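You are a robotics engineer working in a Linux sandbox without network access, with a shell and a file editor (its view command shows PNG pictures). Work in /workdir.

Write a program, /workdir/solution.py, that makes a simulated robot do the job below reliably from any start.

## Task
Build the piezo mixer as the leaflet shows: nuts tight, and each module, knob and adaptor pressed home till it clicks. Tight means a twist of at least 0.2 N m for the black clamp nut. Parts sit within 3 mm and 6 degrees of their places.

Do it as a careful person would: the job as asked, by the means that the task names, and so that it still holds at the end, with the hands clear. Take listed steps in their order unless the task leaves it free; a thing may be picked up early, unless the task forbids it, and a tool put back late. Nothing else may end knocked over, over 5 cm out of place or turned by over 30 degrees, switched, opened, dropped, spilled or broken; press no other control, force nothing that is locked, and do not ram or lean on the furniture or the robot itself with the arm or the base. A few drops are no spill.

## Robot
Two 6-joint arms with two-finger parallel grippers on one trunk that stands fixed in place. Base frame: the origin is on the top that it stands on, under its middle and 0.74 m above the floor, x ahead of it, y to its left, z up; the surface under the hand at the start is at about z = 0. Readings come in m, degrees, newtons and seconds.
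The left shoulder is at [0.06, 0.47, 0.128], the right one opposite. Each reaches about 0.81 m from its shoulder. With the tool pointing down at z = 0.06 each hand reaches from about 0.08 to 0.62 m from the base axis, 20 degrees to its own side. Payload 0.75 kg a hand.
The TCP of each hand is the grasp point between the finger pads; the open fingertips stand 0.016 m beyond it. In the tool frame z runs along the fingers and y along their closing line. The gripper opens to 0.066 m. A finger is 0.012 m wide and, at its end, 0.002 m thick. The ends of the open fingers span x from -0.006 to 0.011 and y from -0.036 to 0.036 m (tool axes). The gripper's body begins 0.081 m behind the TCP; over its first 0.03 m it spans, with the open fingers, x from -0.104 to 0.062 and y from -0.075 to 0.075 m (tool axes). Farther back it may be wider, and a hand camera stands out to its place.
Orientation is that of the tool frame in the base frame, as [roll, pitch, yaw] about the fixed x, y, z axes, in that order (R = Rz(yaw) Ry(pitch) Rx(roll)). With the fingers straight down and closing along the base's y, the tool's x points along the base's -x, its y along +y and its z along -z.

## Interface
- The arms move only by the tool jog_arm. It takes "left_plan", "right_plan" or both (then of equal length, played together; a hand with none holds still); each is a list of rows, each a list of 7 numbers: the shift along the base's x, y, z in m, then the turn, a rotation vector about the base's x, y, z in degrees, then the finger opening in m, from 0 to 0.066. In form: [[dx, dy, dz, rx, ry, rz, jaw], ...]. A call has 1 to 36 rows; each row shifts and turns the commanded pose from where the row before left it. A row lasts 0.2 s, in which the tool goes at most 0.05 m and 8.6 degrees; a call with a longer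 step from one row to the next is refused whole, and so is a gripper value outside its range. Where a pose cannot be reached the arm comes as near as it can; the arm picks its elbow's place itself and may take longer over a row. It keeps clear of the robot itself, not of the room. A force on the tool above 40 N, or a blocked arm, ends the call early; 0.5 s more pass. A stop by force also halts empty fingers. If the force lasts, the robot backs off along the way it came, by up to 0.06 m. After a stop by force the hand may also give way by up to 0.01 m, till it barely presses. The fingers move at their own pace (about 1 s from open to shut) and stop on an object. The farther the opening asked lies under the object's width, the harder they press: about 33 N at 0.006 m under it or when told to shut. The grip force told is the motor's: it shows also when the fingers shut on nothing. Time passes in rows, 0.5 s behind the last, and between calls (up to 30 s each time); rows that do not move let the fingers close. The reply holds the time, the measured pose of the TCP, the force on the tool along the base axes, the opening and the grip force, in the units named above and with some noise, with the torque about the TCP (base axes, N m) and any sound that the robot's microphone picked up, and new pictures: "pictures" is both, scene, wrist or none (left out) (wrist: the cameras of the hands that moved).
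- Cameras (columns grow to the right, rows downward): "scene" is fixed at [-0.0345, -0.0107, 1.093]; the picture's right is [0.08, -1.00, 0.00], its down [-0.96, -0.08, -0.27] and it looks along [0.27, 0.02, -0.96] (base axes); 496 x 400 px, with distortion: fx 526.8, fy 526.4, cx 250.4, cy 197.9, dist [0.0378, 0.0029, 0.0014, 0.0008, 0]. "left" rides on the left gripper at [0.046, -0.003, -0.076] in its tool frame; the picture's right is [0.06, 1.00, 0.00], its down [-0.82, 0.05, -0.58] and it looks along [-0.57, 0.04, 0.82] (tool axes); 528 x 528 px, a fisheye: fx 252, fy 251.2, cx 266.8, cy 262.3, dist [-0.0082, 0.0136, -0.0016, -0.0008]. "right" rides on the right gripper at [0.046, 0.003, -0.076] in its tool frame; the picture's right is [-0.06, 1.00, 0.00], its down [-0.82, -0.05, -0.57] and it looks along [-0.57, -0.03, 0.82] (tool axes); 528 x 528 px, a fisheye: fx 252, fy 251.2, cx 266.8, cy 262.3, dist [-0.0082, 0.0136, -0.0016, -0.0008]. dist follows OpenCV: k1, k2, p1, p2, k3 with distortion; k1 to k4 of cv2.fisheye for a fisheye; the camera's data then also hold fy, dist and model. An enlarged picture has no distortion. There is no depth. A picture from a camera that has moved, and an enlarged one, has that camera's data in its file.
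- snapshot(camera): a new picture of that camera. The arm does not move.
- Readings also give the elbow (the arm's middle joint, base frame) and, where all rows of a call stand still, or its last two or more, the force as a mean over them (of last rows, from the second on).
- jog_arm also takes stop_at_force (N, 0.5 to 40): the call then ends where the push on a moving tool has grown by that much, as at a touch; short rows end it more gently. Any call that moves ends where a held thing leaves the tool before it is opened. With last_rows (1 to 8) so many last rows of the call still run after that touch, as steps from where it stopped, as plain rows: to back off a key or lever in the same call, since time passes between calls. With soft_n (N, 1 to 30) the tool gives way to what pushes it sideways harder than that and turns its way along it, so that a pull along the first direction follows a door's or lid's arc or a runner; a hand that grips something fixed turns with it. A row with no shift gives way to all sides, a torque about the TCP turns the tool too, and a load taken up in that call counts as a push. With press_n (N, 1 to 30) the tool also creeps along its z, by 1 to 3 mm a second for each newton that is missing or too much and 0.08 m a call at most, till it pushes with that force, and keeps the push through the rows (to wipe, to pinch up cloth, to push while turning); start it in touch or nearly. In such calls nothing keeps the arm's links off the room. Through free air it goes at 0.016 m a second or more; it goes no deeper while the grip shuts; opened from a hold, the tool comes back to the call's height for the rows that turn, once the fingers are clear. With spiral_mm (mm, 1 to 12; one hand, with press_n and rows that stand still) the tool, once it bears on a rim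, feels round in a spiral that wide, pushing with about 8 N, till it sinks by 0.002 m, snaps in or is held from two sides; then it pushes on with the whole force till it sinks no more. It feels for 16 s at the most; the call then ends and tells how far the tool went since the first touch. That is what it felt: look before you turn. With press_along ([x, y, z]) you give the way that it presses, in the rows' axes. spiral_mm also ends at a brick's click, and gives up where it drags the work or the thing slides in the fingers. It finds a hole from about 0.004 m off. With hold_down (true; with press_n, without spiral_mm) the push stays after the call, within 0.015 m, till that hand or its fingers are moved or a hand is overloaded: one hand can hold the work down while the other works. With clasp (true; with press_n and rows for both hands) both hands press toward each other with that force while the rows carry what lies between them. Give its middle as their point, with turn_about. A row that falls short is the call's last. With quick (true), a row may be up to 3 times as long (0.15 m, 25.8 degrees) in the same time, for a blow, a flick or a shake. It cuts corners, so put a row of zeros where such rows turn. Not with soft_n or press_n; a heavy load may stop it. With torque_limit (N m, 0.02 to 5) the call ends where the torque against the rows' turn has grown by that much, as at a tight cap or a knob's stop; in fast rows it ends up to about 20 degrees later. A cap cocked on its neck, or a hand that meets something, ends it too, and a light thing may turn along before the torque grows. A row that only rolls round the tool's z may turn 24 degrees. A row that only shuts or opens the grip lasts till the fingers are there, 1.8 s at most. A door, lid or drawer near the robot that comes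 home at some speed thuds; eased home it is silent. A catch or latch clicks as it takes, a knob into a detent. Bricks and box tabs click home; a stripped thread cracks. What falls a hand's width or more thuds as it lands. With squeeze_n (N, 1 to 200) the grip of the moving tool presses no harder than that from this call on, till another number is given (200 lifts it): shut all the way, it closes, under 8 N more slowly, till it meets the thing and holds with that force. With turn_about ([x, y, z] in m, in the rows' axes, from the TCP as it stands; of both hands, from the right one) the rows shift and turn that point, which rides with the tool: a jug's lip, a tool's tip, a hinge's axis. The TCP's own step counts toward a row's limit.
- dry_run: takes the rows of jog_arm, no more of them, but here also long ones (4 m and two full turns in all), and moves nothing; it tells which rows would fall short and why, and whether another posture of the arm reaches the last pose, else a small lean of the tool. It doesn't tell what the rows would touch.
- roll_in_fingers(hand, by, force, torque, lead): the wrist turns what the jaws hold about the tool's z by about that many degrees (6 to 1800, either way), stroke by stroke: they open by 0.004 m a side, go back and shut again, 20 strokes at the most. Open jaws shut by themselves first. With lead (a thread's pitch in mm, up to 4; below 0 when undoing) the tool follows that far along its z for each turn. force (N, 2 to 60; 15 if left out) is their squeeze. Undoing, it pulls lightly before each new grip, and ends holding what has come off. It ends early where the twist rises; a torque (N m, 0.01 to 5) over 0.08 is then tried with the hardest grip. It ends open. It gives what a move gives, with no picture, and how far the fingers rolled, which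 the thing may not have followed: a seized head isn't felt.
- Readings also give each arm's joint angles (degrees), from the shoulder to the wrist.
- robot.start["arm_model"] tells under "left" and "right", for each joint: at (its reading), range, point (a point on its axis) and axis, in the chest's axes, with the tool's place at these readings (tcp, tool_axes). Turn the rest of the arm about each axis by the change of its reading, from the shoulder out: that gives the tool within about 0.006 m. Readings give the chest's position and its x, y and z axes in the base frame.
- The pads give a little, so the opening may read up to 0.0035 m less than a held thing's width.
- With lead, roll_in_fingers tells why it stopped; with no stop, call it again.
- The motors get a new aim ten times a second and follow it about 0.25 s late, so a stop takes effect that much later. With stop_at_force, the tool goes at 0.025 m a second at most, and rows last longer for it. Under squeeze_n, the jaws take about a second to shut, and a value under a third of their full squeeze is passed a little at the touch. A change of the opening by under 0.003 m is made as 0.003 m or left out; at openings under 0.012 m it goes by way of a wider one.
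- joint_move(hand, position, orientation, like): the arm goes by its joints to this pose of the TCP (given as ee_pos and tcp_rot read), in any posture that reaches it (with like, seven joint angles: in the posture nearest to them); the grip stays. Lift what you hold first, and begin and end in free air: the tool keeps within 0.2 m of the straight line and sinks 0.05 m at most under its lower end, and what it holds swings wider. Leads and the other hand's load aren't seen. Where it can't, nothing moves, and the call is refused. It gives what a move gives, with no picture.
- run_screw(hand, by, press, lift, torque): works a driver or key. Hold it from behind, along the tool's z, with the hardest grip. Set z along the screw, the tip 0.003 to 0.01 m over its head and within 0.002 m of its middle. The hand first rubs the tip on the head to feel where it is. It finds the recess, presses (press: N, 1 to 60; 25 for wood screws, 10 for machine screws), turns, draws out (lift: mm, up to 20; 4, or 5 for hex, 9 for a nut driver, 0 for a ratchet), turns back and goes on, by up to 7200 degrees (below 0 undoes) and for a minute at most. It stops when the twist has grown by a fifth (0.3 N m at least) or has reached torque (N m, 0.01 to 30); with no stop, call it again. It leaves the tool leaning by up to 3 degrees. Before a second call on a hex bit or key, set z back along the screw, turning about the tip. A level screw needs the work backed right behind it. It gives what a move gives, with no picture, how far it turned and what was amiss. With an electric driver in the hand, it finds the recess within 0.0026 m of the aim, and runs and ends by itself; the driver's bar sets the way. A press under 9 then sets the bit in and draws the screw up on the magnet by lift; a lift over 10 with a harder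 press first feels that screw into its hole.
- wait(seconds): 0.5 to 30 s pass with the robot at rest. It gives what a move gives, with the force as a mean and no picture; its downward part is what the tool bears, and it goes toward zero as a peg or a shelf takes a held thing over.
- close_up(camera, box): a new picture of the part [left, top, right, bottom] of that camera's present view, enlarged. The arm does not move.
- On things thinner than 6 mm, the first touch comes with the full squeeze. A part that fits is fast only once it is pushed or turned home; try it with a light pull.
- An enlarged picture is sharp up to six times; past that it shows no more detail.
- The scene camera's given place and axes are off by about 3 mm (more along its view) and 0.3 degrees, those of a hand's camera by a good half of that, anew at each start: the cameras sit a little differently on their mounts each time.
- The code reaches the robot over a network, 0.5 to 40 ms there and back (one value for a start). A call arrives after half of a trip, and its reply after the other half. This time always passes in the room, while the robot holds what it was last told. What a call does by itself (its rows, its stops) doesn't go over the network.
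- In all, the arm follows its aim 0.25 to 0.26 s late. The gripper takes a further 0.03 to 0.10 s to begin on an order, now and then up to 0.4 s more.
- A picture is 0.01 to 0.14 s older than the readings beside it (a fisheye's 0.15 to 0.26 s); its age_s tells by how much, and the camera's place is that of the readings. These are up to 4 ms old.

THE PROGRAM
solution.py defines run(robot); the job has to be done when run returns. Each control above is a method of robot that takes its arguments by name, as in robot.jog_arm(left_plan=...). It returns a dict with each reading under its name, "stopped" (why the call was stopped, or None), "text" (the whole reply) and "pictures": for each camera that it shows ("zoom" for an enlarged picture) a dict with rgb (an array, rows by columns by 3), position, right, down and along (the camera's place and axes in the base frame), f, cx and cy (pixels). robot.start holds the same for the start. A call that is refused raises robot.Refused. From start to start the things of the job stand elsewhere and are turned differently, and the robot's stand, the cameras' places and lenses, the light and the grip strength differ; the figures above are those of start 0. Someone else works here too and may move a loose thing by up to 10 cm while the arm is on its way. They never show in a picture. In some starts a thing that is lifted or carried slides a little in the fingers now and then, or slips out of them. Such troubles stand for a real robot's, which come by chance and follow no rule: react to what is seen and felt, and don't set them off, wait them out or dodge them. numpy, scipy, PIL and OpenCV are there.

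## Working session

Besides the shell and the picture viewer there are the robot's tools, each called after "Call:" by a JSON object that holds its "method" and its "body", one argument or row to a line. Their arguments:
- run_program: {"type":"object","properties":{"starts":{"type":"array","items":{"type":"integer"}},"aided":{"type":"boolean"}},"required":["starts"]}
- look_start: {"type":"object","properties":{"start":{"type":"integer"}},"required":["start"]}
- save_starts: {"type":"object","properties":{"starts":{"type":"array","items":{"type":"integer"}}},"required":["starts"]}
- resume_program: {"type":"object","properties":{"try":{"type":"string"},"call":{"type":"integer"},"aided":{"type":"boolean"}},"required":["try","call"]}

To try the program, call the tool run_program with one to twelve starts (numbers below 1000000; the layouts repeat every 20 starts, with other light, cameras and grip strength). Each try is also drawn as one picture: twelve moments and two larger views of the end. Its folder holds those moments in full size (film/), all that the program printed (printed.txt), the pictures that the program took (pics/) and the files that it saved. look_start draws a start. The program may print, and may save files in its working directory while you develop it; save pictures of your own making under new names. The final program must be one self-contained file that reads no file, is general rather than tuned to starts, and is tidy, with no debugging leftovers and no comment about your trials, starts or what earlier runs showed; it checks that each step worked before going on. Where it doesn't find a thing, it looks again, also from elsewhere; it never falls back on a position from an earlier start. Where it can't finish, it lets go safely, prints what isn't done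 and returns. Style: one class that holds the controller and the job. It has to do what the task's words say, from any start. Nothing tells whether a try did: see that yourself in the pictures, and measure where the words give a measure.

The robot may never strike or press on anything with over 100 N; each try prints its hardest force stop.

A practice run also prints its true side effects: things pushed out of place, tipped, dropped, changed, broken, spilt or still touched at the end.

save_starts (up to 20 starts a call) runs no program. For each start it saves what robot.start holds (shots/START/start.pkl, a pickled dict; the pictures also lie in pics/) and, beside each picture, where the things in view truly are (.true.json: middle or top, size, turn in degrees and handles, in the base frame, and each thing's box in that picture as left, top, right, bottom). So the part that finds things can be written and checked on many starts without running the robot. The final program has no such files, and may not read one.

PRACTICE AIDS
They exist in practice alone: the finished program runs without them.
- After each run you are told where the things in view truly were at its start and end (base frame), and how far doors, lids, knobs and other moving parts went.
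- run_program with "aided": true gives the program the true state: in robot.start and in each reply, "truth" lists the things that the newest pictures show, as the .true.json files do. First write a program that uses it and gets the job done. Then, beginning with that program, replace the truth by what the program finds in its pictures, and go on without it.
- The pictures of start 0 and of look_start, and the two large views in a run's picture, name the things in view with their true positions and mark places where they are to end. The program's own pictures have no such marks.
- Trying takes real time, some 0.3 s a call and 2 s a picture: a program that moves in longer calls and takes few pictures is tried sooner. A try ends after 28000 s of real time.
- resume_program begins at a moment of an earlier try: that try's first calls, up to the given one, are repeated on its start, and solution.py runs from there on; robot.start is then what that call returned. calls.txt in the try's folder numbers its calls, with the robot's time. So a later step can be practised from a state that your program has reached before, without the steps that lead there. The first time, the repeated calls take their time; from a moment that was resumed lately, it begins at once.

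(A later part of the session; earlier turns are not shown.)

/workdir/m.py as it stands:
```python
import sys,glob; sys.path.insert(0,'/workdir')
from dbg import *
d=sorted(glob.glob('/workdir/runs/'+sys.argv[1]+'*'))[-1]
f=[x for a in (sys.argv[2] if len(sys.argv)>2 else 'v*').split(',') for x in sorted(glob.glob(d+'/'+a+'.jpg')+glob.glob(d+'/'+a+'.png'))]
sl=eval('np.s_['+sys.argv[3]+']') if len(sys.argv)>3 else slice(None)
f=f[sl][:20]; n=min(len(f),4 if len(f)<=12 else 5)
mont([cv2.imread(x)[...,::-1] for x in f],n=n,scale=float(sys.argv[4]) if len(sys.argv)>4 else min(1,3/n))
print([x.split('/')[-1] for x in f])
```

```bash
cd /workdir && cat src/geo.py
```

```text
import functools
import itertools
from types import SimpleNamespace

import cv2
import numpy as np
from scipy.optimize import least_squares
from scipy.spatial.transform import Rotation

# ---------------------------------------------------------------- poses
# Lengths are in mm and angles in degrees; a pose is a 4 x 4 matrix.

X, Y, Z = np.eye(3)


def unit(v):
    return v / np.maximum(np.linalg.norm(v, axis=-1, keepdims=True), 1e-12)


def pose(at=(0, 0, 0), turn=(0, 0, 0)):
    """The pose at a point, turned by a rotation vector or a rotation matrix."""
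    result = np.eye(4)
    turn = np.asarray(turn, float)
    result[:3, :3] = turn if turn.ndim == 2 else cv2.Rodrigues(np.radians(turn))[0]
    result[:3, 3] = at
    return result


def inverse(frame):
    return pose(-frame[:3, :3].T @ frame[:3, 3], frame[:3, :3].T)


def carry(frame, points):
    return np.asarray(points, float) @ frame[:3, :3].T + frame[:3, 3]


def shifted(frame, by):
    return pose(frame[:3, 3] + by, frame[:3, :3])


def turn_of(frame):
    return Rotation.from_matrix(frame[:3, :3]).as_rotvec(degrees=True)


def offset(start, end):
    """Shift and turn from one pose to another, in the axes of the first."""
    step = inverse(start) @ end
    return np.r_[step[:3, 3], turn_of(step)]


def angle_between(a, b):
    return np.degrees(np.arccos(np.clip(unit(a) @ unit(b), -1, 1)))


def heading(v):
    return np.degrees(np.arctan2(v[1], v[0]))


def wrapped(angle):
    return (angle + 180) % 360 - 180


# ---------------------------------------------------------------- cameras

def view_of(picture):
    """A picture with its lens and its camera's pose as the robot reads it."""
    axes = np.column_stack([picture["right"], picture["down"], picture["along"]])
    u, _, vt = np.linalg.svd(axes)
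    return SimpleNamespace(
        rgb=picture["rgb"],
        soft=cv2.GaussianBlur(picture["rgb"].astype(np.float32), (0, 0), 0.9),
        size=np.array(picture["rgb"].shape[1::-1]),
        focal=np.array([picture["f"], picture.get("fy", picture["f"])]),
        centre=np.array([picture["cx"], picture["cy"]]),
        dist=list(picture["dist"]) if picture.get("model") == "fisheye" else None,
        pose=pose(1000 * np.asarray(picture["position"]), u @ vt),
        ridges={})


def project(view, points):
    """Pixels of points given in the camera's frame."""
    flat, depth = points[:, :2], points[:, 2:]
    if view.dist:
        radius = np.maximum(np.linalg.norm(flat, axis=1, keepdims=True), 1e-9)
        theta = np.arctan2(radius, depth)
        flat = flat / radius * theta * np.polyval([*view.dist[::-1], 1], np.minimum(theta, 1.3) ** 2)
    else:
        flat = flat / np.maximum(depth, 1e-3)
    return flat * view.focal + view.centre


def rays(view, pixels):
    """Unit directions, in the camera's frame, of pixels."""
    aim = np.asarray(pixels, float).reshape(-1, 2)
    flat = (aim - view.centre) / view.focal
    if not view.dist:
        return unit(np.column_stack([flat, np.ones(len(flat))]))
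    for _ in range(4):
        theta = np.linalg.norm(flat, axis=1, keepdims=True)
        result = np.hstack([flat * np.sinc(theta / np.pi), np.cos(theta)])
        flat = flat + (aim - project(view, result)) / view.focal
    return result


def in_picture(view, pixels, margin=4):
    inside = np.all((pixels > margin) & (pixels < view.size - 1 - margin), axis=1)
    if view.dist:
        inside &= np.linalg.norm((pixels - view.centre) / view.focal, axis=1) < 1.04
    return inside


def sample(image, pixels):
    """Interpolated values of an image at an array of pixels."""
    grid = pixels.reshape(len(pixels), -1, 2).astype(np.float32)
    values = cv2.remap(image, grid, None, cv2.INTER_LINEAR, borderMode=cv2.BORDER_REPLICATE)
    return values.reshape(pixels.shape[:-1] + image.shape[2:])


# ---------------------------------------------------------------- shapes

def line_points(a, b, step):
    a, b = np.array(a, float), np.array(b, float)
    count = max(1, round(np.linalg.norm(b - a) / step))
    return np.hstack([a + np.outer((np.arange(count) + 0.5) / count, b - a), np.tile(unit(b - a), (count, 1))])


def frame_points(x0, x1, y0, y1, z, step):
    corners = [(x0, y0, z), (x1, y0, z), (x1, y1, z), (x0, y1, z)]
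    return np.vstack([line_points(corners[i - 1], corners[i], step) for i in range(4)])


def ring_points(x, y, radius, z, step):
    angles = np.linspace(0, 2 * np.pi, max(10, round(2 * np.pi * radius / step)), endpoint=False)
    c, s, zero = np.cos(angles), np.sin(angles), np.zeros(len(angles))
    return np.column_stack([x + radius * c, y + radius * s, z + zero, -s, c, zero])


def shape(step, boxes=(), rods=(), frames=(), rings=()):
    """A solid of boxes (x0, x1, y0, y1, z0, z1) and upright rods (x, y, radius, z0, z1).

    Its edges, and the frames and rings drawn on it, are sampled as points with tangents.
    """
    edges = [frame_points(*frame, step) for frame in frames] + [ring_points(*ring, step) for ring in rings]
    for x0, x1, y0, y1, z0, z1 in boxes:
        edges += [frame_points(x0, x1, y0, y1, z, step) for z in (z0, z1)]
        edges += [line_points((x, y, z0), (x, y, z1), step) for x in (x0, x1) for y in (y0, y1)]
    for x, y, radius, z0, z1 in rods:
        edges += [ring_points(x, y, radius, z, step) for z in (z0, z1)]
    return solid_of(step, np.array(boxes, float).reshape(-1, 3, 2), list(rods), np.vstack(edges))


def solid_of(step, boxes, rods, edges):
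    low, high = edges[:, :3].min(axis=0), edges[:, :3].max(axis=0)
    return SimpleNamespace(step=step, boxes=boxes, rods=rods, edges=edges,
                           low=low, high=high, middle=(low + high) / 2, radius=np.linalg.norm(high - low) / 2)


def joined(first, second, at):
    """One shape out of two, the second with its origin at a point of the first."""
    rods = [rod + np.array([at[0], at[1], 0, at[2], at[2]]) for rod in second.rods]
    return solid_of(first.step, np.vstack([first.boxes, second.boxes + at[:, None]]), first.rods + rods,
                    np.vstack([first.edges, second.edges + np.r_[at, 0, 0, 0]]))


def distance(solid, points):
    """How far each point, given in a shape's frame, lies outside it; negative inside."""
    beyond = [np.abs(points - box.mean(axis=1)) - (box[:, 1] - box[:, 0]) / 2 for box in solid.boxes]
    beyond += [np.column_stack([np.hypot(points[:, 0] - x, points[:, 1] - y) - radius,
                                np.abs(points[:, 2] - (z0 + z1) / 2) - (z1 - z0) / 2])
               for x, y, radius, z0, z1 in solid.rods]
    return np.min([np.linalg.norm(np.maximum(b, 0), axis=1) + np.minimum(b.max(axis=1), 0) for b in beyond], axis=0)


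def clearance(balls, things, least=30.0):
    """The smallest gap between balls (x, y, z, radius) and (shape, pose) pairs, if it is under the least so far."""
    for solid, frame in things:
        points = (balls[:, :3] - frame[:3, 3]) @ frame[:3, :3]
        near = np.maximum(solid.low - points, points - solid.high).max(axis=1) - balls[:, 3] < max(least, 0)
        if near.any():
            least = min(least, (distance(solid, points[near]) - balls[near, 3]).min())
    return least


def cast(solid, eye, directions, shrink=0.0):
    """For each piece of a shape and each ray from the eye: how many direction lengths away it is hit."""
    d = np.where(np.abs(directions) < 1e-9, 1e-9, directions)
    hits = []
    for box in solid.boxes:
        a, b = (box[:, 0] + shrink - eye) / d, (box[:, 1] - shrink - eye) / d
        near, far = np.minimum(a, b).max(axis=1), np.maximum(a, b).min(axis=1)
        hits.append(np.where((near < far) & (near > 0), near, np.inf))
    for x, y, radius, z0, z1 in solid.rods:
        away = eye[:2] - (x, y)
        square = (d[:, :2] ** 2).sum(axis=1)
        middle = -(d[:, :2] @ away) / square
        half = np.sqrt(np.maximum(middle ** 2 - (away @ away - (radius - shrink) ** 2) / square, 0))
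        a, b = (z0 + shrink - eye[2]) / d[:, 2], (z1 - shrink - eye[2]) / d[:, 2]
        near, far = np.maximum(middle - half, np.minimum(a, b)), np.minimum(middle + half, np.maximum(a, b))
        hits.append(np.where((near < far) & (near > 0), near, np.inf))
    return np.array(hits)


def covered(others, points, shrink=0.0):
    """Which points of the camera's frame lie behind one of the (shape, pose in that frame) pairs."""
    result = np.zeros(len(points), bool)
    for solid, frame in others:
        middle = carry(frame, solid.middle)
        nearest = np.clip(points @ middle / (points * points).sum(axis=1), 0, 1)[:, None] * points
        near = np.linalg.norm(nearest - middle, axis=1) < solid.radius + 2 * abs(shrink)
        if near.any():
            result[near] |= cast(solid, inverse(frame)[:3, 3], points[near] @ frame[:3, :3], shrink).min(axis=0) < 1
    return result


def visible_edges(view, solid, frame, others=()):
    """The edge samples that the camera sees of a shape whose pose in the camera's frame is given."""
    eye = inverse(frame)[:3, 3]
    edges = [solid.edges]
    for x, y, radius, z0, z1 in solid.rods:
        away = eye[:2] - (x, y)
        if np.linalg.norm(away) > 1.2 * radius:
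            spread = np.arccos(radius / np.linalg.norm(away))
            for angle in np.arctan2(away[1], away[0]) + np.array([-spread, spread]):
                foot = (x + radius * np.cos(angle), y + radius * np.sin(angle))
                edges.append(line_points((*foot, z0), (*foot, z1), solid.step))
    edges = np.vstack(edges)
    edges = edges[in_picture(view, project(view, carry(frame, edges[:, :3])))]
    edges = edges[cast(solid, eye, edges[:, :3] - eye, 0.03).min(axis=0) > 1]
    return edges[~covered(others, carry(frame, edges[:, :3]), -1.0)]


def free_mask(view, things, margin):
    """Which pixels of a picture show none of the (shape, pose) pairs, each grown by a margin."""
    width, height = view.size // 3
    pixels = np.dstack(np.meshgrid(np.arange(width), np.arange(height))).reshape(-1, 2) * 3 + 1
    points = 1000 * rays(view, pixels)
    back = inverse(view.pose)
    free = in_picture(view, pixels) & (points[:, 2] > 580)
    free[free] = ~covered([(s, back @ f) for s, f in things], points[free], -margin)
    return cv2.resize(free.reshape(height, width).astype(np.float32), tuple(view.size.tolist()))


def edge_pixels(view, frame, edges):
    """Pixels and image normals of edge samples."""
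    pixels = project(view, carry(frame, edges[:, :3]))
    along = unit(project(view, carry(frame, edges[:, :3] + 0.1 * edges[:, 3:])) - pixels)
    return pixels, along[:, ::-1] * (1, -1)


# ---------------------------------------------------------------- fitting shapes to pictures

def solitude(view, frame, edges, cell):
    """Weights under which edge samples that fall on one another in the picture count only once."""
    cells = np.floor(unit(carry(frame, edges[:, :3]))[:, :2] * np.linalg.norm(carry(frame, edges[0, :3])) / cell) @ (1, 1e4)
    _, which, count = np.unique(cells, return_inverse=True, return_counts=True)
    return 1 / count[which]


def find_edges(view, pixels, normals, reach):
    """How far along each normal the picture's edge lies, and how clear it is (0 to 1)."""
    steps = np.arange(-np.ceil(reach) - 2, np.ceil(reach) + 3)
    line = pixels[:, None] + steps[:, None] * normals[:, None]
    along = 1.5 * normals[:, None, ::-1] * (1, -1)
    profile = (sample(view.soft, line) + sample(view.soft, line + along) + sample(view.soft, line - along)) / 3
    slope = np.linalg.norm(profile[:, 2:] - profile[:, :-2], axis=2) / 2
    before, here, after = slope[:, :-2], slope[:, 1:-1], slope[:, 2:]
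    steps = steps[2:-2]
    clear = np.where((here >= before) & (here > after), here ** 2 / (here ** 2 + 16), 0)
    pick = np.arange(len(pixels)), np.argmax(
        clear * (here + 1) ** 0.2 * np.exp(-0.8 * (steps / reach) ** 2), axis=1)
    bend = np.minimum(before[pick] - 2 * here[pick] + after[pick], -1e-6)
    return steps[pick[1]] + np.clip((before[pick] - after[pick]) / (2 * bend), -0.5, 0.5), clear[pick]


def fit_edges(sights, solid, start, spread, reaches=(10, 7, 5, 3.5, 2.5, 2), anchor=None, axes=np.eye(4)):
    """Move a shape until its edges lie on those in the pictures.

    sights are (view, things in the way), all in the frame of start, the shape's pose to begin with.
    spread tells how far the result may be from the anchor, by shift and turn along the axes of a pose.
    The result holds the pose, the share of the visible edges that were found, and a score.
    """
    frame, anchor = start, start if anchor is None else anchor
    axes = np.kron(np.eye(2), axes[:3, :3].T @ start[:3, :3])
    stiffness = axes.T @ np.diag(1 / np.asarray(spread, float) ** 2) @ axes
    for reach in reaches:
        rows = []
        for view, others in sights:
            back = inverse(view.pose)
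            local = back @ frame
            edges = visible_edges(view, solid, local, [(s, back @ f) for s, f in others])
            if len(edges) < 6:
                continue
            pixels, normals = edge_pixels(view, local, edges)
            pull = np.column_stack([((project(view, carry(local, edges[:, :3] + 0.01 * axis)) - pixels)
                                     * normals).sum(axis=1) / 0.01 for axis in (X, Y, Z)])
            noise = np.maximum(0.2 * np.linalg.norm(pull, axis=1), 0.5)
            rows.append(np.column_stack([pull, np.radians(np.cross(edges[:, :3], pull)), noise,
                                         *find_edges(view, pixels, normals, reach),
                                         solitude(view, local, edges, max(solid.step, 1.5)), normals]))
        if not rows:
            return SimpleNamespace(pose=start, share=0.0, score=0.0)
        table = np.vstack(rows)
        slope, (noise, gap, clear, alone), normals = table[:, :6], table[:, 6:10].T, table[:, 10:]
        drawn = offset(frame, anchor)
        step = np.zeros(6)
        for scale in np.maximum(reach * np.array([0.8, 0.4, 0.25, 0.2]), 0.8):
            weight = alone * clear / (1 + ((gap - slope @ step) / scale) ** 2) ** 2
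            weight *= min(1, 40 * len(rows) / (weight.sum() + 1e-6)) / np.maximum(noise, scale / 2) ** 2
            step = np.linalg.solve(slope.T @ (weight[:, None] * slope) + stiffness,
                                   slope.T @ (weight * gap) + stiffness @ drawn)
        frame = frame @ pose(step[:3], step[3:])
    found = np.minimum(2 * clear, 1) * np.exp(-0.5 * ((gap - slope @ step) / np.maximum(0.8 * noise, 1)) ** 2)
    facing = alone * (normals @ unit(np.array([(1, 0), (1, 1), (0, 1), (-1, 1)], float)).T).T ** 4
    weakest = ((facing @ found + 1) / (facing.sum(axis=1) + 2)).min()
    mean = alone @ found / alone.sum()
    share = (mean + weakest) / 2
    return SimpleNamespace(pose=frame, share=share, score=max(solid.step, 1.5) * alone.sum() * share ** 3, mean=mean, weakest=weakest)


def gradients(image):
    """The products xx, xy and yy of an image's slopes, summed over its colours."""
    gx, gy = (cv2.Sobel(image, cv2.CV_32F, *order, scale=1 / 8) for order in ((1, 0), (0, 1)))
    return (gx * gx).sum(axis=2), (gx * gy).sum(axis=2), (gy * gy).sum(axis=2)


def corner_map(view, mask, size):
    """How strongly edges of more than one direction meet around each pixel, counting those in the mask."""
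    xx, xy, yy = gradients(view.soft)
    weight = mask / (xx + yy + 60)
    xx, xy, yy = (cv2.GaussianBlur(product * weight, (0, 0), size) for product in (xx, xy, yy))
    return (xx + yy) / 2 - np.hypot((xx - yy) / 2, xy)


def ridge_maps(view, shrink):
    """How clearly an edge runs through each pixel of the shrunken picture, for eight directions."""
    if shrink not in view.ridges:
        small = cv2.resize(view.soft, None, fx=1 / shrink, fy=1 / shrink, interpolation=cv2.INTER_AREA)
        xx, xy, yy = gradients(small)
        maps = []
        for angle in np.arange(8) * np.pi / 4:
            lead = np.maximum((xx - yy) * np.float32(np.cos(angle)) + xy * np.float32(2 * np.sin(angle)), 0)
            maps.append(cv2.GaussianBlur(lead / (xx + yy + 25), (0, 0), 0.8))
        view.ridges[shrink] = np.array(maps)
    return view.ridges[shrink]


def slide_edges(view, solid, frame, others, reach, shrink, keep=3):
    """The best few (score, pose) found by sliding a shape's outline over the picture by up to reach pixels."""
    edges = visible_edges(view, solid, frame, others)
    if len(edges) < 6:
        return []
    edges = edges[::1 + len(edges) // 400]
    pixels, normals = edge_pixels(view, frame, edges)
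    span = int(np.ceil(reach / shrink))
    maps = np.pad(ridge_maps(view, shrink), ((0, 0), (span, span + 1), (span, span + 1)))
    cells = np.round((pixels + 0.5) / shrink - 0.5).astype(int)
    bins = np.round(np.arctan2(normals[:, 1], normals[:, 0]) / (np.pi / 8)).astype(int) % 8
    score = np.zeros((2 * span + 1, 2 * span + 1), np.float32)
    weights = solitude(view, frame, edges, max(solid.step, 3))
    weights = weights / np.sqrt(np.bincount(bins // 2, weights)[bins // 2] + 3)
    for (u, v), direction, weight in zip(cells, bins, (weights / weights.sum()).astype(np.float32)):
        score += weight * maps[direction, v:v + 2 * span + 1, u:u + 2 * span + 1]
    rows, columns = np.nonzero(score == cv2.dilate(score, np.ones((5, 5))))
    middle = pixels.mean(axis=0)
    found = []
    for i in np.argsort(-score[rows, columns])[:keep]:
        before, after = rays(view, [middle, middle + shrink * (np.array([columns[i], rows[i]]) - span)])
        pivot = carry(frame, edges[:, :3]).mean(axis=0)
        moved = pose(turn=unit(np.cross(before, after)) * angle_between(before, after))
        found.append((score[rows[i], columns[i]], shifted(frame, carry(moved, pivot) - pivot)))
    return found


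def painted_pixels(view, solid, frame, pieces, others):
    """The colours of the pixels at which the camera sees certain pieces of a shape."""
    back = inverse(view.pose)
    local = back @ frame
    outline = project(view, carry(local, solid.edges[:, :3]))
    pixels = np.dstack(np.meshgrid(*np.linspace(outline.min(axis=0), outline.max(axis=0), 60).T)).reshape(-1, 2)
    directions = rays(view, pixels)
    hits = cast(solid, inverse(local)[:3, 3], directions @ local[:3, :3], 0.6)
    depth = hits.min(axis=0)
    seen = in_picture(view, pixels) & np.isfinite(depth) & np.isin(hits.argmin(axis=0), pieces)
    seen[seen] = ~covered([(s, back @ f) for s, f in others], directions[seen] * depth[seen, None], -1.5)
    return sample(view.soft, pixels)[seen]


def level(view, frame, like):
    """A pose moved along the camera's line of sight to the height of another."""
    ray = frame[:3, 3] - view.pose[:3, 3]
    return shifted(frame, ray * (like[2, 3] - frame[2, 3]) / min(ray[2], -0.3 * np.linalg.norm(ray)))


NO_FIT = SimpleNamespace(pose=None, share=0.0, score=0.0)


# ---------------------------------------------------------------- planning

def cheapest_way(cost, toll):
    """The cheapest chain of moves from rest 0 to rest 1, if each costs a toll and cost[rest, hold] at both ends.

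    Gives the total and the (rest, hold) pairs at the ends of the moves, or None.
    """
    left = np.where(np.arange(len(cost)) == 1, 0, np.inf)
    for _ in range(5):
        onward = (cost[1:] + left[1:, None]).min(axis=0)
        left = np.minimum(left, (cost + onward).min(axis=1) + toll)
    if np.isinf(left[0]):
        return None
    rest, ends = 0, []
    while rest != 1:
        hold = (cost[rest] + onward).argmin()
        ends.append((rest, hold))
        rest = 1 + (cost[1:, hold] + left[1:]).argmin()
        ends.append((rest, hold))
    return left[0], ends
```

```bash
cd /workdir && sed -n 330,470p runs/034_start4/log.txt | grep -v "== check" | cut -c1-200 | head -110; grep -n "roll_in" runs/034_start4/calls.txt | cut -c1-400
```

```text
[954] look [100.  63.   0.] knob 0.86/93 [101.9  67.4  -1.2] tilt 1 yaw 0
[956] look [100.  63.   0.] knob 0.77/75 [101.7  67.5  -0.9] tilt 0 yaw -0
[956] both knob [0.78 0.86] [73, 93] [101.84  67.4   -1.19] 1.0
[956] both knob [0.78 0.86] [73, 93] [101.83  67.4   -1.18] 1.0
[956] found blue knob 0.86/93 [101.8  67.4  -1.2] tilt 1 yaw 0 d 
[956] found blue knob 0.78/73 [101.7  67.4  -1. ] tilt 0 yaw 0 d 
[959] look [167. 218.   9.] knob 0.44/11 [170.6 212.1  15.5] tilt 97 yaw -88
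[962] look [174. 271.  10.] knob 0.50/14 [171.3 264.1  14.7] tilt 101 yaw -89
[962] move blue knob right w19 tilt 1->1 cost 14 blue
[967] near blue knob 0.43/11 [102.5  72.3  -0.8] tilt 5 yaw -129 d [-4.22 -2.56  0.4  -1.03  5.46  0.1 ]
Trying again: the knob is not where it had been.
[977] look [167. 241.   9.] knob 0.43/9 [170.4 261.1  17.5] tilt 102 yaw -89
[980] look [166. 202.   9.] knob 0.46/11 [171.3 209.8  16.4] tilt 101 yaw -89
[983] look [165. 286.  10.] knob 0.50/14 [160.6 297.9  20.8] tilt 89 yaw 0
[986] look [166. 256.   9.] knob 0.49/13 [170.3 263.   18.7] tilt 102 yaw -89
[989] look [100.  70.   0.] knob 0.84/93 [101.4  66.6  -1.2] tilt 1 yaw 0
[991] look [100.  70.   0.] knob 0.75/65 [101.5  67.4  -1. ] tilt 0 yaw -0
[991] both knob [0.77 0.84] [70, 93] [101.4   66.63  -1.16] 1.0
[991] both knob [0.76 0.84] [67, 93] [101.4   66.63  -1.16] 1.0
[991] found blue knob 0.84/93 [101.4  66.6  -1.2] tilt 1 yaw 0 d 
[991] found blue knob 0.77/70 [101.5  67.3  -1.1] tilt 1 yaw -0 d 
[994] look [167. 216.   9.] knob 0.44/10 [162.1 212.2  19.8] tilt 94 yaw -180
[994] move blue knob right w19 tilt 1->1 cost 14 blue
[999] near blue knob 0.27/3 [102.6  72.4  -1. ] tilt 9 yaw -130 d [-5.25 -2.75  0.21 -0.78  8.69  0.04]
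Trying again: the knob is not where it had been.
[1010] look [166. 240.   9.] knob 0.40/8 [168.5 247.   19. ] tilt 93 yaw -94
[1013] look [167. 204.   9.] knob 0.43/10 [162.  210.6  20.6] tilt 92 yaw -180
[1016] look [164. 285.  10.] knob 0.46/11 [160.5 298.1  20.5] tilt 89 yaw 1
[1019] look [166. 256.   9.] knob 0.43/9 [171.4 261.2  14.7] tilt 104 yaw -90
[1022] look [99. 71.  0.] knob 0.87/106 [101.8  67.5  -1.5] tilt 1 yaw 0
[1024] look [99. 71.  0.] knob 0.77/72 [101.4  67.2  -1. ] tilt 0 yaw -0
[1024] both knob [0.77 0.87] [74, 104] [101.83  67.54  -1.41] 1.0
[1024] both knob [0.78 0.87] [74, 104] [101.83  67.54  -1.41] 1.0
[1024] found blue knob 0.87/104 [101.8  67.5  -1.4] tilt 1 yaw 0 d 
[1024] found blue knob 0.77/74 [101.4  67.2  -1.1] tilt 0 yaw 0 d 
[1027] look [167. 190.   9.] knob 0.47/12 [171.2 209.7  17.2] tilt 101 yaw -89
[1030] look [167. 219.   9.] knob 0.40/8 [168.8 212.4  16.7] tilt 90 yaw -87
[1033] look [157. 269.  10.] knob 0.40/8 [163.4 270.9   7.6] tilt 84 yaw -1
[1033] move blue knob right w19 tilt 1->1 cost 14 blue
[1038] near blue knob 0.45/13 [102.2  72.2  -0.4] tilt 5 yaw -140 d [-3.27 -3.35  1.09 -2.37  4.91  0.02]
Trying again: the knob is not where it had been.
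[1048] look [166. 240.   9.] knob 0.45/10 [170.8 261.4  18.9] tilt 102 yaw -89
[1051] look [164. 285.  10.] knob 0.41/10 [160.2 258.5  19.8] tilt 91 yaw -179
[1054] look [167. 204.   9.] knob 0.44/10 [153.2 210.2  14.7] tilt 78 yaw 90
[1057] look [166. 256.   9.] knob 0.45/12 [170.4 263.6  15.6] tilt 98 yaw -89
[1060] look [166. 190.   9.] knob 0.43/9 [161.8 220.6  21.3] tilt 90 yaw 1
[1063] look [99. 70.  0.] knob 0.87/100 [101.7  67.5  -1.6] tilt 1 yaw 0
[1065] look [99. 70.  0.] knob 0.77/70 [101.   66.5  -0.9] tilt 1 yaw -0
[1065] both knob [0.78 0.86] [75, 98] [101.63  67.55  -1.49] 1.0
[1065] both knob [0.78 0.86] [75, 98] [101.62  67.56  -1.48] 1.0
[1065] found blue knob 0.86/98 [101.6  67.6  -1.5] tilt 1 yaw 0 d 
[1065] found blue knob 0.78/75 [101.   66.5  -0.9] tilt 1 yaw 0 d 
[1068] look [167. 219.   9.] knob 0.42/10 [170.5 212.2  15.8] tilt 97 yaw -88
[1071] look [174. 272.  10.] knob 0.50/13 [171.1 264.1  14.2] tilt 101 yaw -89
[1071] move blue knob right w19 tilt 1->1 cost 14 blue
[1076] near blue knob 0.42/10 [102.3  71.8  -0.8] tilt 5 yaw -137 d [-3.39 -2.67  0.74 -2.16  4.57  0.01]
Trying again: the knob is not where it had been.
[1086] look [167. 240.   9.] knob 0.45/10 [170.3 261.   18.8] tilt 102 yaw -89
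[1089] look [167. 204.   9.] knob 0.42/8 [171.4 199.9  16.7] tilt 104 yaw -90
[1092] look [165. 285.  10.] knob 0.54/18 [151.9 288.9  16.7] tilt 78 yaw 91
[1094] look [165. 285.  10.] knob 0.43/9 [175.1 290.2  25. ] tilt 78 yaw -92
[1094] both knob [0.25 0.52] [2, 16] [151.85 288.91  17.01] 0.22
[1097] look [166. 256.   9.] knob 0.44/12 [165.4 263.8  21.5] tilt 82 yaw -91
[1100] look [166. 190.   9.] knob 0.45/11 [170.8 209.5  17.4] tilt 102 yaw -89
[1103] look [100.  70.   0.] knob 0.87/99 [101.8  67.7  -1.3] tilt 1 yaw 0
[1105] look [100.  70.   0.] knob 0.78/72 [101.5  67.4  -1.1] tilt 0 yaw -0
[1105] both knob [0.79 0.86] [77, 98] [101.8   67.68  -1.24] 1.0
[1105] both knob [0.79 0.86] [76, 98] [101.8   67.67  -1.25] 1.0
[1105] found blue knob 0.86/98 [101.8  67.7  -1.2] tilt 1 yaw 0 d 
[1105] found blue knob 0.79/77 [101.5  67.4  -1.2] tilt 0 yaw 0 d 
[1108] look [166. 218.   9.] knob 0.44/10 [162.4 212.7  19. ] tilt 92 yaw -180
[1108] move blue knob right w19 tilt 1->1 cost 14 blue
[1113] near blue knob 0.40/9 [102.1  72.2  -0.8] tilt 5 yaw -135 d [-3.47 -2.96  0.43 -2.22  4.39  0.04]
Trying again: the knob is not where it had been.
[1123] look [167. 239.   9.] knob 0.45/10 [170.5 247.   18.1] tilt 101 yaw -89
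[1126] look [164. 285.  10.] knob 0.40/8 [169.3 288.9  19.5] tilt 99 yaw -89
[1129] look [167. 197.   9.] knob 0.48/12 [161.8 221.   21. ] tilt 88 yaw 0
[1132] look [167. 255.   9.] knob 0.46/11 [170.1 263.8  18.6] tilt 102 yaw -90
[1135] look [167. 212.   9.] knob 0.38/7 [171.6 209.4  16.2] tilt 102 yaw -89
[1138] look [100.  71.   0.] knob 0.86/99 [101.8  67.4  -1.6] tilt 1 yaw 0
[1140] look [100.  71.   0.] knob 0.76/68 [101.4  67.5  -2.3] tilt 1 yaw -0
[1140] both knob [0.76 0.85] [66, 95] [101.78  67.37  -1.69] 1.0
[1140] both knob [0.76 0.85] [66, 95] [101.78  67.37  -1.69] 1.0
[1140] found blue knob 0.85/95 [101.8  67.4  -1.7] tilt 1 yaw 0 d 
[1140] found blue knob 0.76/66 [101.4  67.5  -2.2] tilt 0 yaw -0 d 
[1143] look [166. 183.   9.] knob 0.37/6 [162.9 191.5  16.6] tilt 92 yaw -180
[1146] look [175. 226.   9.] knob 0.50/14 [172.1 227.5  12.2] tilt 100 yaw -89
[1149] look [159. 225.   9.] knob 0.43/9 [164.6 225.8   6.5] tilt 92 yaw -180
[1152] look [174. 273.  10.] knob 0.48/12 [171.  263.9  15.8] tilt 101 yaw -90
[1155] look [152. 301.   0.] knob 0.45/10 [162.6 280.3   8.8] tilt 98 yaw 180
[1155] move blue knob right w19 tilt 1->1 cost 14 blue
[1160] near blue knob 0.27/2 [102.4  72.1  -1. ] tilt 9 yaw -145 d [-3.25 -3.53  0.77 -2.64  8.78  0.09]
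Trying again: the knob is not where it had been.
[1170] look [166. 240.   9.] knob 0.34/5 [153.2 261.7  13.1] tilt 82 yaw 81
[1173] look [165. 285.  10.] knob 0.50/15 [160.8 297.9  20.7] tilt 89 yaw 1
[1176] look [167. 205.   9.] knob 0.40/7 [171.5 200.1  15.9] tilt 101 yaw -89
[1179] look [166. 257.   9.] knob 0.40/9 [168.1 263.7  16.3] tilt 88 yaw -88
[1182] look [167. 191.   9.] knob 0.44/10 [171.4 199.6  16. ] tilt 101 yaw -89
[1185] look [99. 72.  0.] knob 0.86/96 [101.9  67.1  -1.8] tilt 1 yaw 0
[1187] look [99. 72.  0.] knob 0.75/67 [101.5  67.   -1. ] tilt 1 yaw -0
[1187] both knob [0.76 0.86] [70, 95] [101.84  67.14  -1.69] 1.0
[1187] both knob [0.75 0.86] [69, 95] [101.84  67.14  -1.69] 1.0
[1187] found blue knob 0.86/95 [101.8  67.1  -1.7] tilt 1 yaw 0 d 
[1187] found blue knob 0.76/70 [101.5  66.9  -1.1] tilt 1 yaw -0 d 
[1190] look [167. 225.   9.] knob 0.39/7 [171.5 210.9  15.7] tilt 102 yaw -89
[1193] look [154. 303.   0.] knob 0.48/12 [159.2 282.2  22.2] tilt 98 yaw -179
[1193] move blue knob right w19 tilt 1->1 cost 14 blue
[1198] near blue knob 0.28/3 [102.1  72.4  -1.3] tilt 9 yaw -139 d [-3.67 -3.74  0.44 -3.66  8.65  0.07]
Trying again: the knob is not where it had been.
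[1208] look [166. 241.   9.] knob 0.38/7 [170.8 251.5  13.2] tilt 98 yaw -91
678:678 1569.7 s roll_in_fingers
698:698 1666.0 s roll_in_fingers
699:699 1727.0 s roll_in_fingers
700:700 1808.5 s roll_in_fingers
753:753 1993.2 s roll_in_fingers
754:754 2066.6 s roll_in_fingers
```

```bash
cd /workdir && cat harness.py && ls runs/034_start4/v0[5-9]*.jpg | head -80 | xargs -n1 basename | tr '\n' ' '
```

```text
import sys; sys.path.insert(0,'/workdir/src')
import pickle, re, numpy as np, cv2
from geo import *
np.set_printoptions(precision=2,suppress=True,linewidth=200)
class Tap:
    def __init__(s,robot,n=0): s._r=robot; s.n=n; s.start=robot.start; s.Refused=robot.Refused; s.loud=False; s.last=None; s.lastn=-1
    def __getattr__(s,name):
        f=getattr(s._r,name)
        def g(**k):
            r=f(**k); s.n+=1; s.last=r if 't' in r else s.last; s.lastn=s.n if 't' in r else s.lastn
            if s.loud and name!='close_up' or r.get('stopped') or 'heard' in r['text'] or 'out of reach' in r['text']: print(f'[{s.n}]',name,{a:b for a,b in k.items() if 'plan' not in a},brief(r))
            return r
        return g
def brief(r):
    return ' | '.join(l for l in r['text'].split('\n') if not re.match(r'(left|right)(_| joints allow)|chest|t:|pictures|truth',l))[:700]
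def save(c,name):
    r=c.robot; c.robot=None; pickle.dump((r.n,c),open(f'ck_{name}.pkl','wb')); c.robot=r; print('checkpoint',name,r.n)
def load(robot,path,cls):
    n,c=pickle.load(open('/workdir/runs/'+path,'rb')); c.__class__=cls; c.robot=Tap(robot,n); return c
def truth(robot,name):
    t=robot.start['truth']; t=t if isinstance(t,list) else t['things']
    return [x for x in t if name in x['name']]
count=[0]
def show(view,items,tag=''):
    im=view.rgb.copy(); back=inverse(view.pose)
    for k,(solid,frame,others) in enumerate(items):
        e=visible_edges(view,solid,back@frame,[(s,back@f) for s,f in others])
        if len(e):
            for p in project(view,carry(back@frame,e[:,:3])): cv2.circle(im,tuple(int(round(x*16)) for x in p),14,[(255,0,255),(255,128,0),(0,255,255)][k%3],-1,cv2.LINE_AA,4)
    cv2.putText(im,tag,(30,20),0,0.6,(255,0,255),2)
    cv2.imwrite(f'v{count[0]:04d}_{tag.split()[0] if tag else ""}.jpg',im[...,::-1]); count[0]+=1
v0504_held.jpg v0505_console.jpg v0509_held.jpg v0510_console.jpg v0519_held.jpg v0520_console.jpg v0529_held.jpg v0530_console.jpg v0534_held.jpg v0535_console.jpg v0548_console.jpg v0550_seated.jpg v0554_near.jpg v0559_held.jpg v0561_held.jpg v0562_console.jpg v0570_held.jpg v0571_console.jpg v0579_held.jpg v0580_console.jpg v0582_held.jpg v0583_console.jpg v0591_held.jpg v0592_console.jpg v0600_held.jpg v0601_console.jpg v0609_held.jpg v0610_console.jpg v0618_held.jpg v0619_console.jpg v0627_held.jpg v0628_console.jpg v0636_held.jpg v0637_console.jpg v0645_held.jpg v0646_console.jpg v0654_held.jpg v0655_console.jpg v0663_held.jpg v0664_console.jpg v0666_held.jpg v0667_console.jpg v0681_console.jpg v0691_near.jpg v0703_console.jpg v0704_seated.jpg v0707_near.jpg v0713_held.jpg v0716_held.jpg v0730_near.jpg v0735_held.jpg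 v0738_held.jpg v0739_console.jpg v0741_held.jpg v0742_console.jpg v0757_console.jpg v0758_seated.jpg v0762_near.jpg v0769_held.jpg v0772_held.jpg v0773_console.jpg v0776_held.jpg v0777_console.jpg v0794_console.jpg v0795_seated.jpg v0799_near.jpg v0805_held.jpg v0808_held.jpg v0809_console.jpg v0812_held.jpg v0813_console.jpg v0827_console.jpg v0828_seated.jpg v0833_near.jpg v0840_held.jpg v0842_held.jpg v0843_console.jpg v0845_held.jpg v0846_console.jpg v0859_console.jpg 
```

```bash
cd /workdir && sed -n 296,330p runs/034_start4/log.txt | grep -v "== check" | cut -c1-200; python m.py 034_start4 'v0559*,v0562*,v0571*,v0667*,v0681*,v0691*,v0704*,v0713*,v0758*,v0967*,v0999*,v0875*'
```

```text
[886] home [  0.15   0.18   0.29  -0.08  -0.17 -75.08] F [1.7 1.3 6.2] gap 17.9
[889] console 0.64 [ 0.32 -0.49  0.19 -0.04 -0.07 -0.06]
[890] seated green knob 0.86/94 [322.  -41.1  51.2] tilt 1 yaw 1 d [ 0.64  0.06  0.42 -0.09  0.05 75.02] [ 0.06  0.05  0.54 -0.16  0.08  0.  ]
[890] move blue knob left w19 tilt 10->11 cost 19 blue
[895] near blue knob 0.81/63 [221.8 259.3   9. ] tilt 0 yaw -159 d [-0.02 -0.61 -0.48 -0.13  0.12  0.  ]
[897] at [ 0.33  1.92  0.59 -0.29  0.02 -0.09] F [ 0.6 -0.6  2.9] gap 28.9
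[898] shut [ 0.77  1.91  1.17 -0.27  0.03 -0.2 ] F [ 0.9 -0.5  2.5] gap 17.9
[900] held blue knob 0.90/87 [225.6 259.8  59.9] tilt 0 yaw -159 d [ 0.22 -0.05  0.67 -0.13  0.05  0.  ] 0.90/87 0.90/89
[900] move blue knob left w19 tilt 10->10 cost 20 blue
[903] held blue knob 0.90/84 [324.  -77.6  99.3] tilt 1 yaw 76 d [-0.52  0.7  -0.02 -0.16 -0.03  0.  ] 0.90/84 0.90/84
[904] console 0.60 [ 0.72 -0.7  -0.46  0.24 -0.   -0.26]
Trying again: the console is not to be seen.
[911] move blue knob left w19 tilt 6->10 cost 20 blue
[914] held blue knob 0.90/85 [322.6 -79.9  95.2] tilt 1 yaw 31 d [ 0.09 -0.45 -5.68 -0.68 -0.11  0.  ] 0.44/10 0.90/85
[914] move blue knob left w19 tilt 10->9 cost 25 [102.5  67.    0.4] tilt 0 yaw 75
[918] held blue knob 0.88/72 [102.8  66.3  48.5] tilt 0 yaw 75 d [-0.3   0.75 -1.6   0.15 -0.2   0.  ] 0.88/72 0.91/80
[920] lower -0.1 F [ 0.2 -1.1  2. ] gap 17.5
[921] lower 0.0 F [ 1.  -1.4  1.4] gap 17.5
[922] lower -0.4 F [ 0.1 -0.6  1.5] gap 17.5
[923] lower 0.3 F [ 1.1 -0.3  6.9] gap 17.5
[923] down [ 0.87  0.9  -0.96  0.15  0.   -0.15] F [ 1.1 -0.3  6.9] gap 17.5
[926] move blue knob right w19 tilt 0->1 cost 13 blue
[932] near blue knob 0.42/11 [102.3  72.2  -0.3] tilt 5 yaw 76 d [ 4.07  0.49  0.25 -1.14 -5.09  0.01]
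Trying again: the knob is not where it had been.
[942] look [166. 239.   9.] knob 0.38/7 [170.4 259.2  15.1] tilt 97 yaw -90
[945] look [166. 203.   9.] knob 0.44/10 [170.9 208.1  17.8] tilt 102 yaw -89
[948] look [165. 286.  10.] knob 0.39/7 [170.  287.9  16.5] tilt 100 yaw -89
[951] look [166. 255.   9.] knob 0.46/11 [170.8 261.4  17.4] tilt 102 yaw -90
[954] look [100.  63.   0.] knob 0.86/93 [101.9  67.4  -1.2] tilt 1 yaw 0
['v0559_held.jpg', 'v0562_console.jpg', 'v0571_console.jpg', 'v0667_console.jpg', 'v0681_console.jpg', 'v0691_near.jpg', 'v0704_seated.jpg', 'v0713_held.jpg', 'v0758_seated.jpg', 'v0967_near.jpg', 'v0999_near.jpg', 'v0875_console.jpg']
```

View /workdir/tmp/m.png

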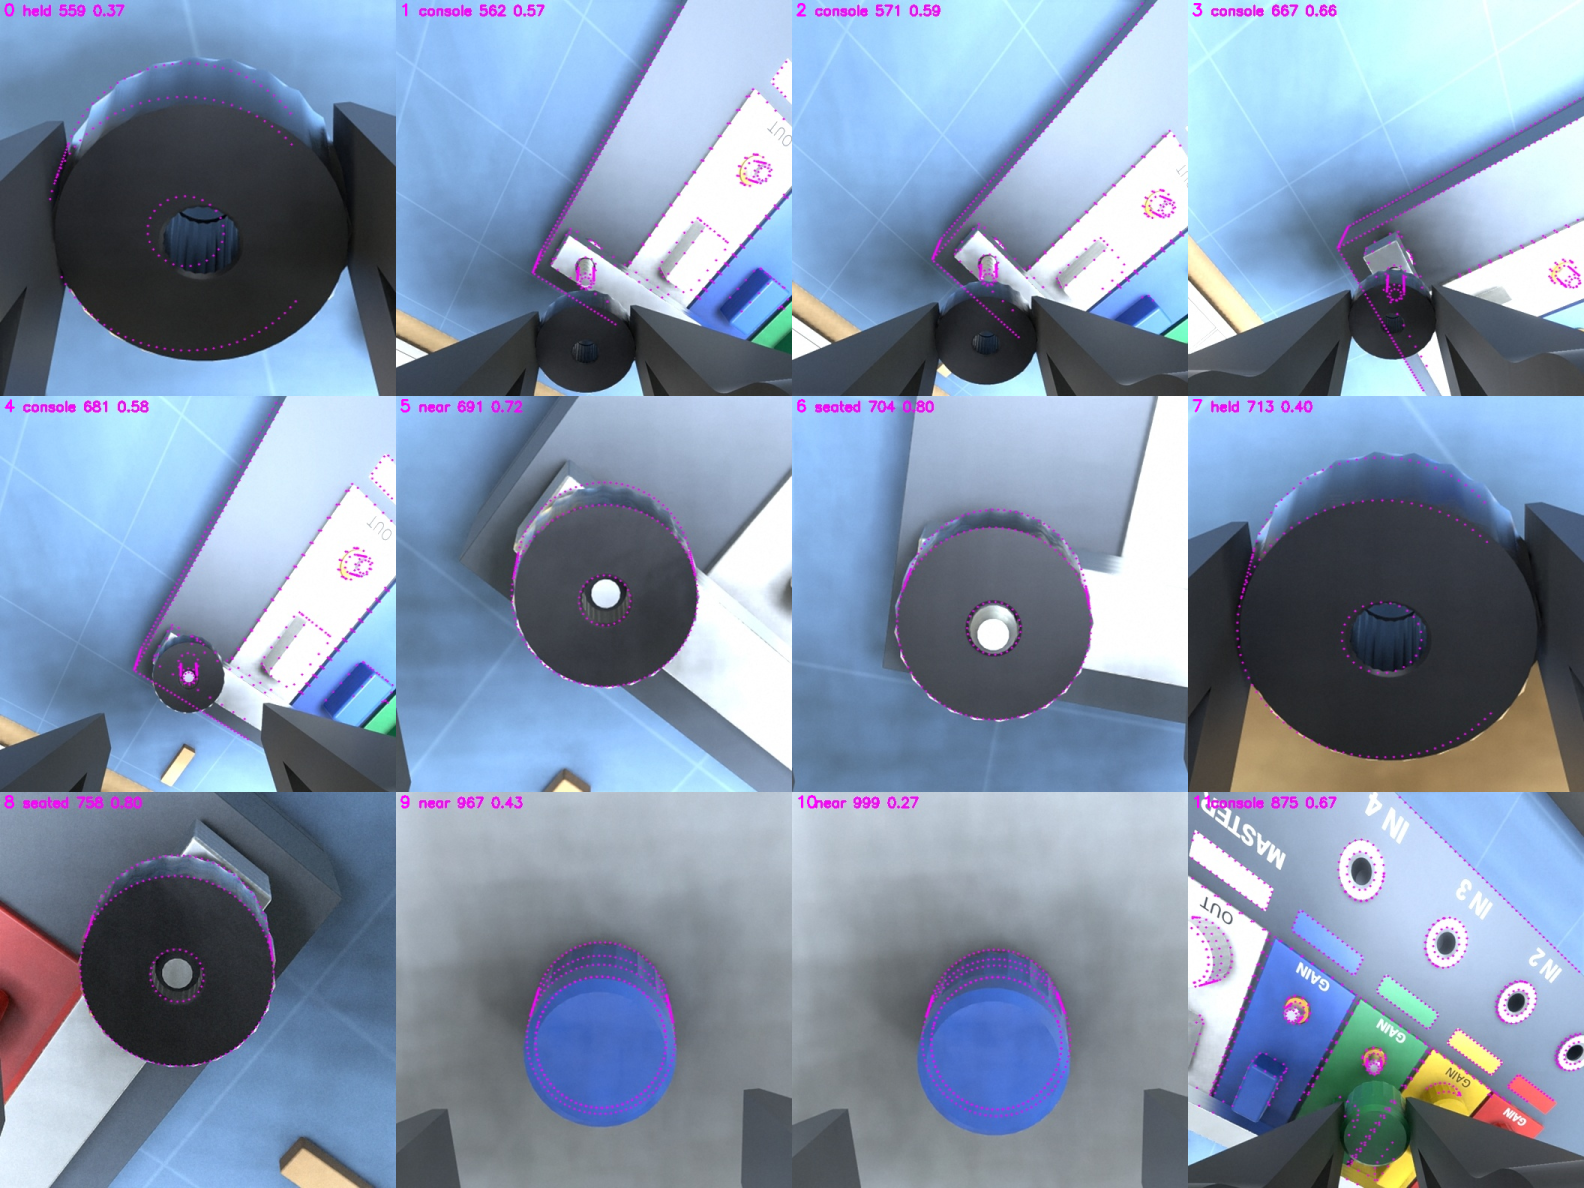

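```bash
cd /workdir && grep -n "^\[6\(7[4-8]\|9[5-9]\)\]\|^\[700\]\|^\[7\(49\|5[0-4]\)\]" runs/034_start4/log.txt | sed "s/\['[^]]*\]',//; s/'[a-z_ ]*: \[[^]]*\]*',\?//g" | cut -c1-330; cat runs/034_start4/printed.txt | tail -5; ls runs/034_start4 | grep -v "^v\|^ck"
```

```text
147:[674] in [ 0.23  0.07  0.93 -0.12  0.31 -0.17] F [0.5 0.  1.3] gap 24.3
148:[675] lower 0.7 F [0.8 0.3 2.4] gap 24.3
149:[676] lower 0.3 F [-0.5  1.4  5.3] gap 24.3
150:[677] lower 2.6 F [ 0.8  0.8 13.5] gap 24.3
151:[678] roll_in_fingers {'hand': 'right', 'by': 1800, 'lead': 1, 'force': 15, 'torque': 0.35} fingers rolled: 210.0 | strokes: 3 | stopped: the grip shut on nothing
152:[678] roll   'chest axes: [[1.0, 0.0, 0.0], [0.0, 1.0, 0.0], [0.0, 0.0, 1.0]]', 'fingers rolled: 210.0', 'strokes: 3', 'stopped: the grip shut on nothing'] [   2.31 -214.31   14.09   -0.34    1.28  -15.55] F [-3.  -2.3 -0.2] gap 0.0
153:[678] home [  2.31  -2.31  14.09  -0.34   1.28 -15.55] F [-3.  -2.3 -0.2] gap 0.0
160:[695] shut [-0.14 -0.97  0.43  0.3   0.04  0.16] F [-1.1 -0.7  4.9] gap 24.3
162:[696] lower 2.4 F [-0.5 -0.9  9.7] gap 24.3
163:[697] lower 4.7 F [-1.2 -0.8 13.6] gap 24.3
164:[698] roll    'chest axes: [[1.0, 0.0, 0.0], [0.0, 1.0, 0.0], [0.0, 0.0, 1.0]]', 'fingers rolled: 542.0', 'strokes: 8'] [   0.64 -212.84   12.13   -3.33    1.51  -59.29] F [1.3 1.4 0.1] gap 38.4
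165:[699] roll    'chest axes: [[1.0, 0.0, 0.0], [0.0, 1.0, 0.0], [0.0, 0.0, 1.0]]', 'fingers rolled: 900.0', 'strokes: 6'] [  -0.1  -213.24    7.85   -3.19    1.54  -56.34] F [-2.3 -1.6 -1.3] gap 38.4
166:[700] roll_in_fingers {'hand': 'right', 'by': 1800, 'lead': 1, 'force': 15, 'torque': 0.35} fingers rolled: 571.0 | strokes: 6 | stopped: the twist at the wrist rose to the torque asked for
167:[700] roll   'chest axes: [[1.0, 0.0, 0.0], [0.0, 1.0, 0.0], [0.0, 0.0, 1.0]]', 'fingers rolled: 571.0', 'strokes: 6', 'stopped: the twist at the wrist rose to the torque asked for'] [  -1.54 -214.26    4.18   -0.38    3.65   57.67] F [-0.8 -0.2  0. ] gap 65.7
168:[700] home [-1.54 -2.26  4.18 -0.38  3.65 57.67] F [-0.8 -0.2  0. ] gap 65.7
198:[749] deep [-0.06 -0.3   0.69  0.07  0.12 -0.07] F [ 0.8 -0.5  2.5] gap 25.1
199:[750] lower 0.2 F [ 0.5 -1.   2. ] gap 25.1
200:[751] lower 0.3 F [-1.1  1.6  3.4] gap 25.1
201:[752] lower 2.6 F [ 1.3 -0.9 13.8] gap 25.1
202:[753] roll    'chest axes: [[1.0, 0.0, 0.0], [0.0, 1.0, 0.0], [0.0, 0.0, 1.0]]', 'fingers rolled: 700.0', 'strokes: 6'] [ -0.08   0.    13.19  -1.01  -0.27 111.12] F [-2.3  3.9 -0.2] gap 66.1
203:[754] roll_in_fingers {'hand': 'left', 'by': 1800, 'lead': 1, 'force': 15, 'torque': 0.35} fingers rolled: 212.0 | strokes: 5 | stopped: the grip shut on nothing
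204:[754] roll   'chest axes: [[1.0, 0.0, 0.0], [0.0, 1.0, 0.0], [0.0, 0.0, 1.0]]', 'fingers rolled: 212.0', 'strokes: 5', 'stopped: the grip shut on nothing'] [ -0.21   0.39  13.5    0.15   0.85 -99.87] F [ 0.  -0.9  0.7] gap 0.0
205:[754] home [ -0.21   0.39  13.5    0.15   0.85 -99.87] F [ 0.  -0.9  0.7] gap 0.0
Trying again: the console is not to be seen.
Trying again: the console is not to be seen.
Trying again: the console is not to be seen.
Trying again: the console is not to be seen.
end calls 2395 cpu 307 left {'knob': ['blue'], 'adaptor': ['IN 1', 'IN 2', 'IN 3', 'IN 4']}
calls.txt
film
film.png
log.txt
pics
printed.txt
solution.py
```

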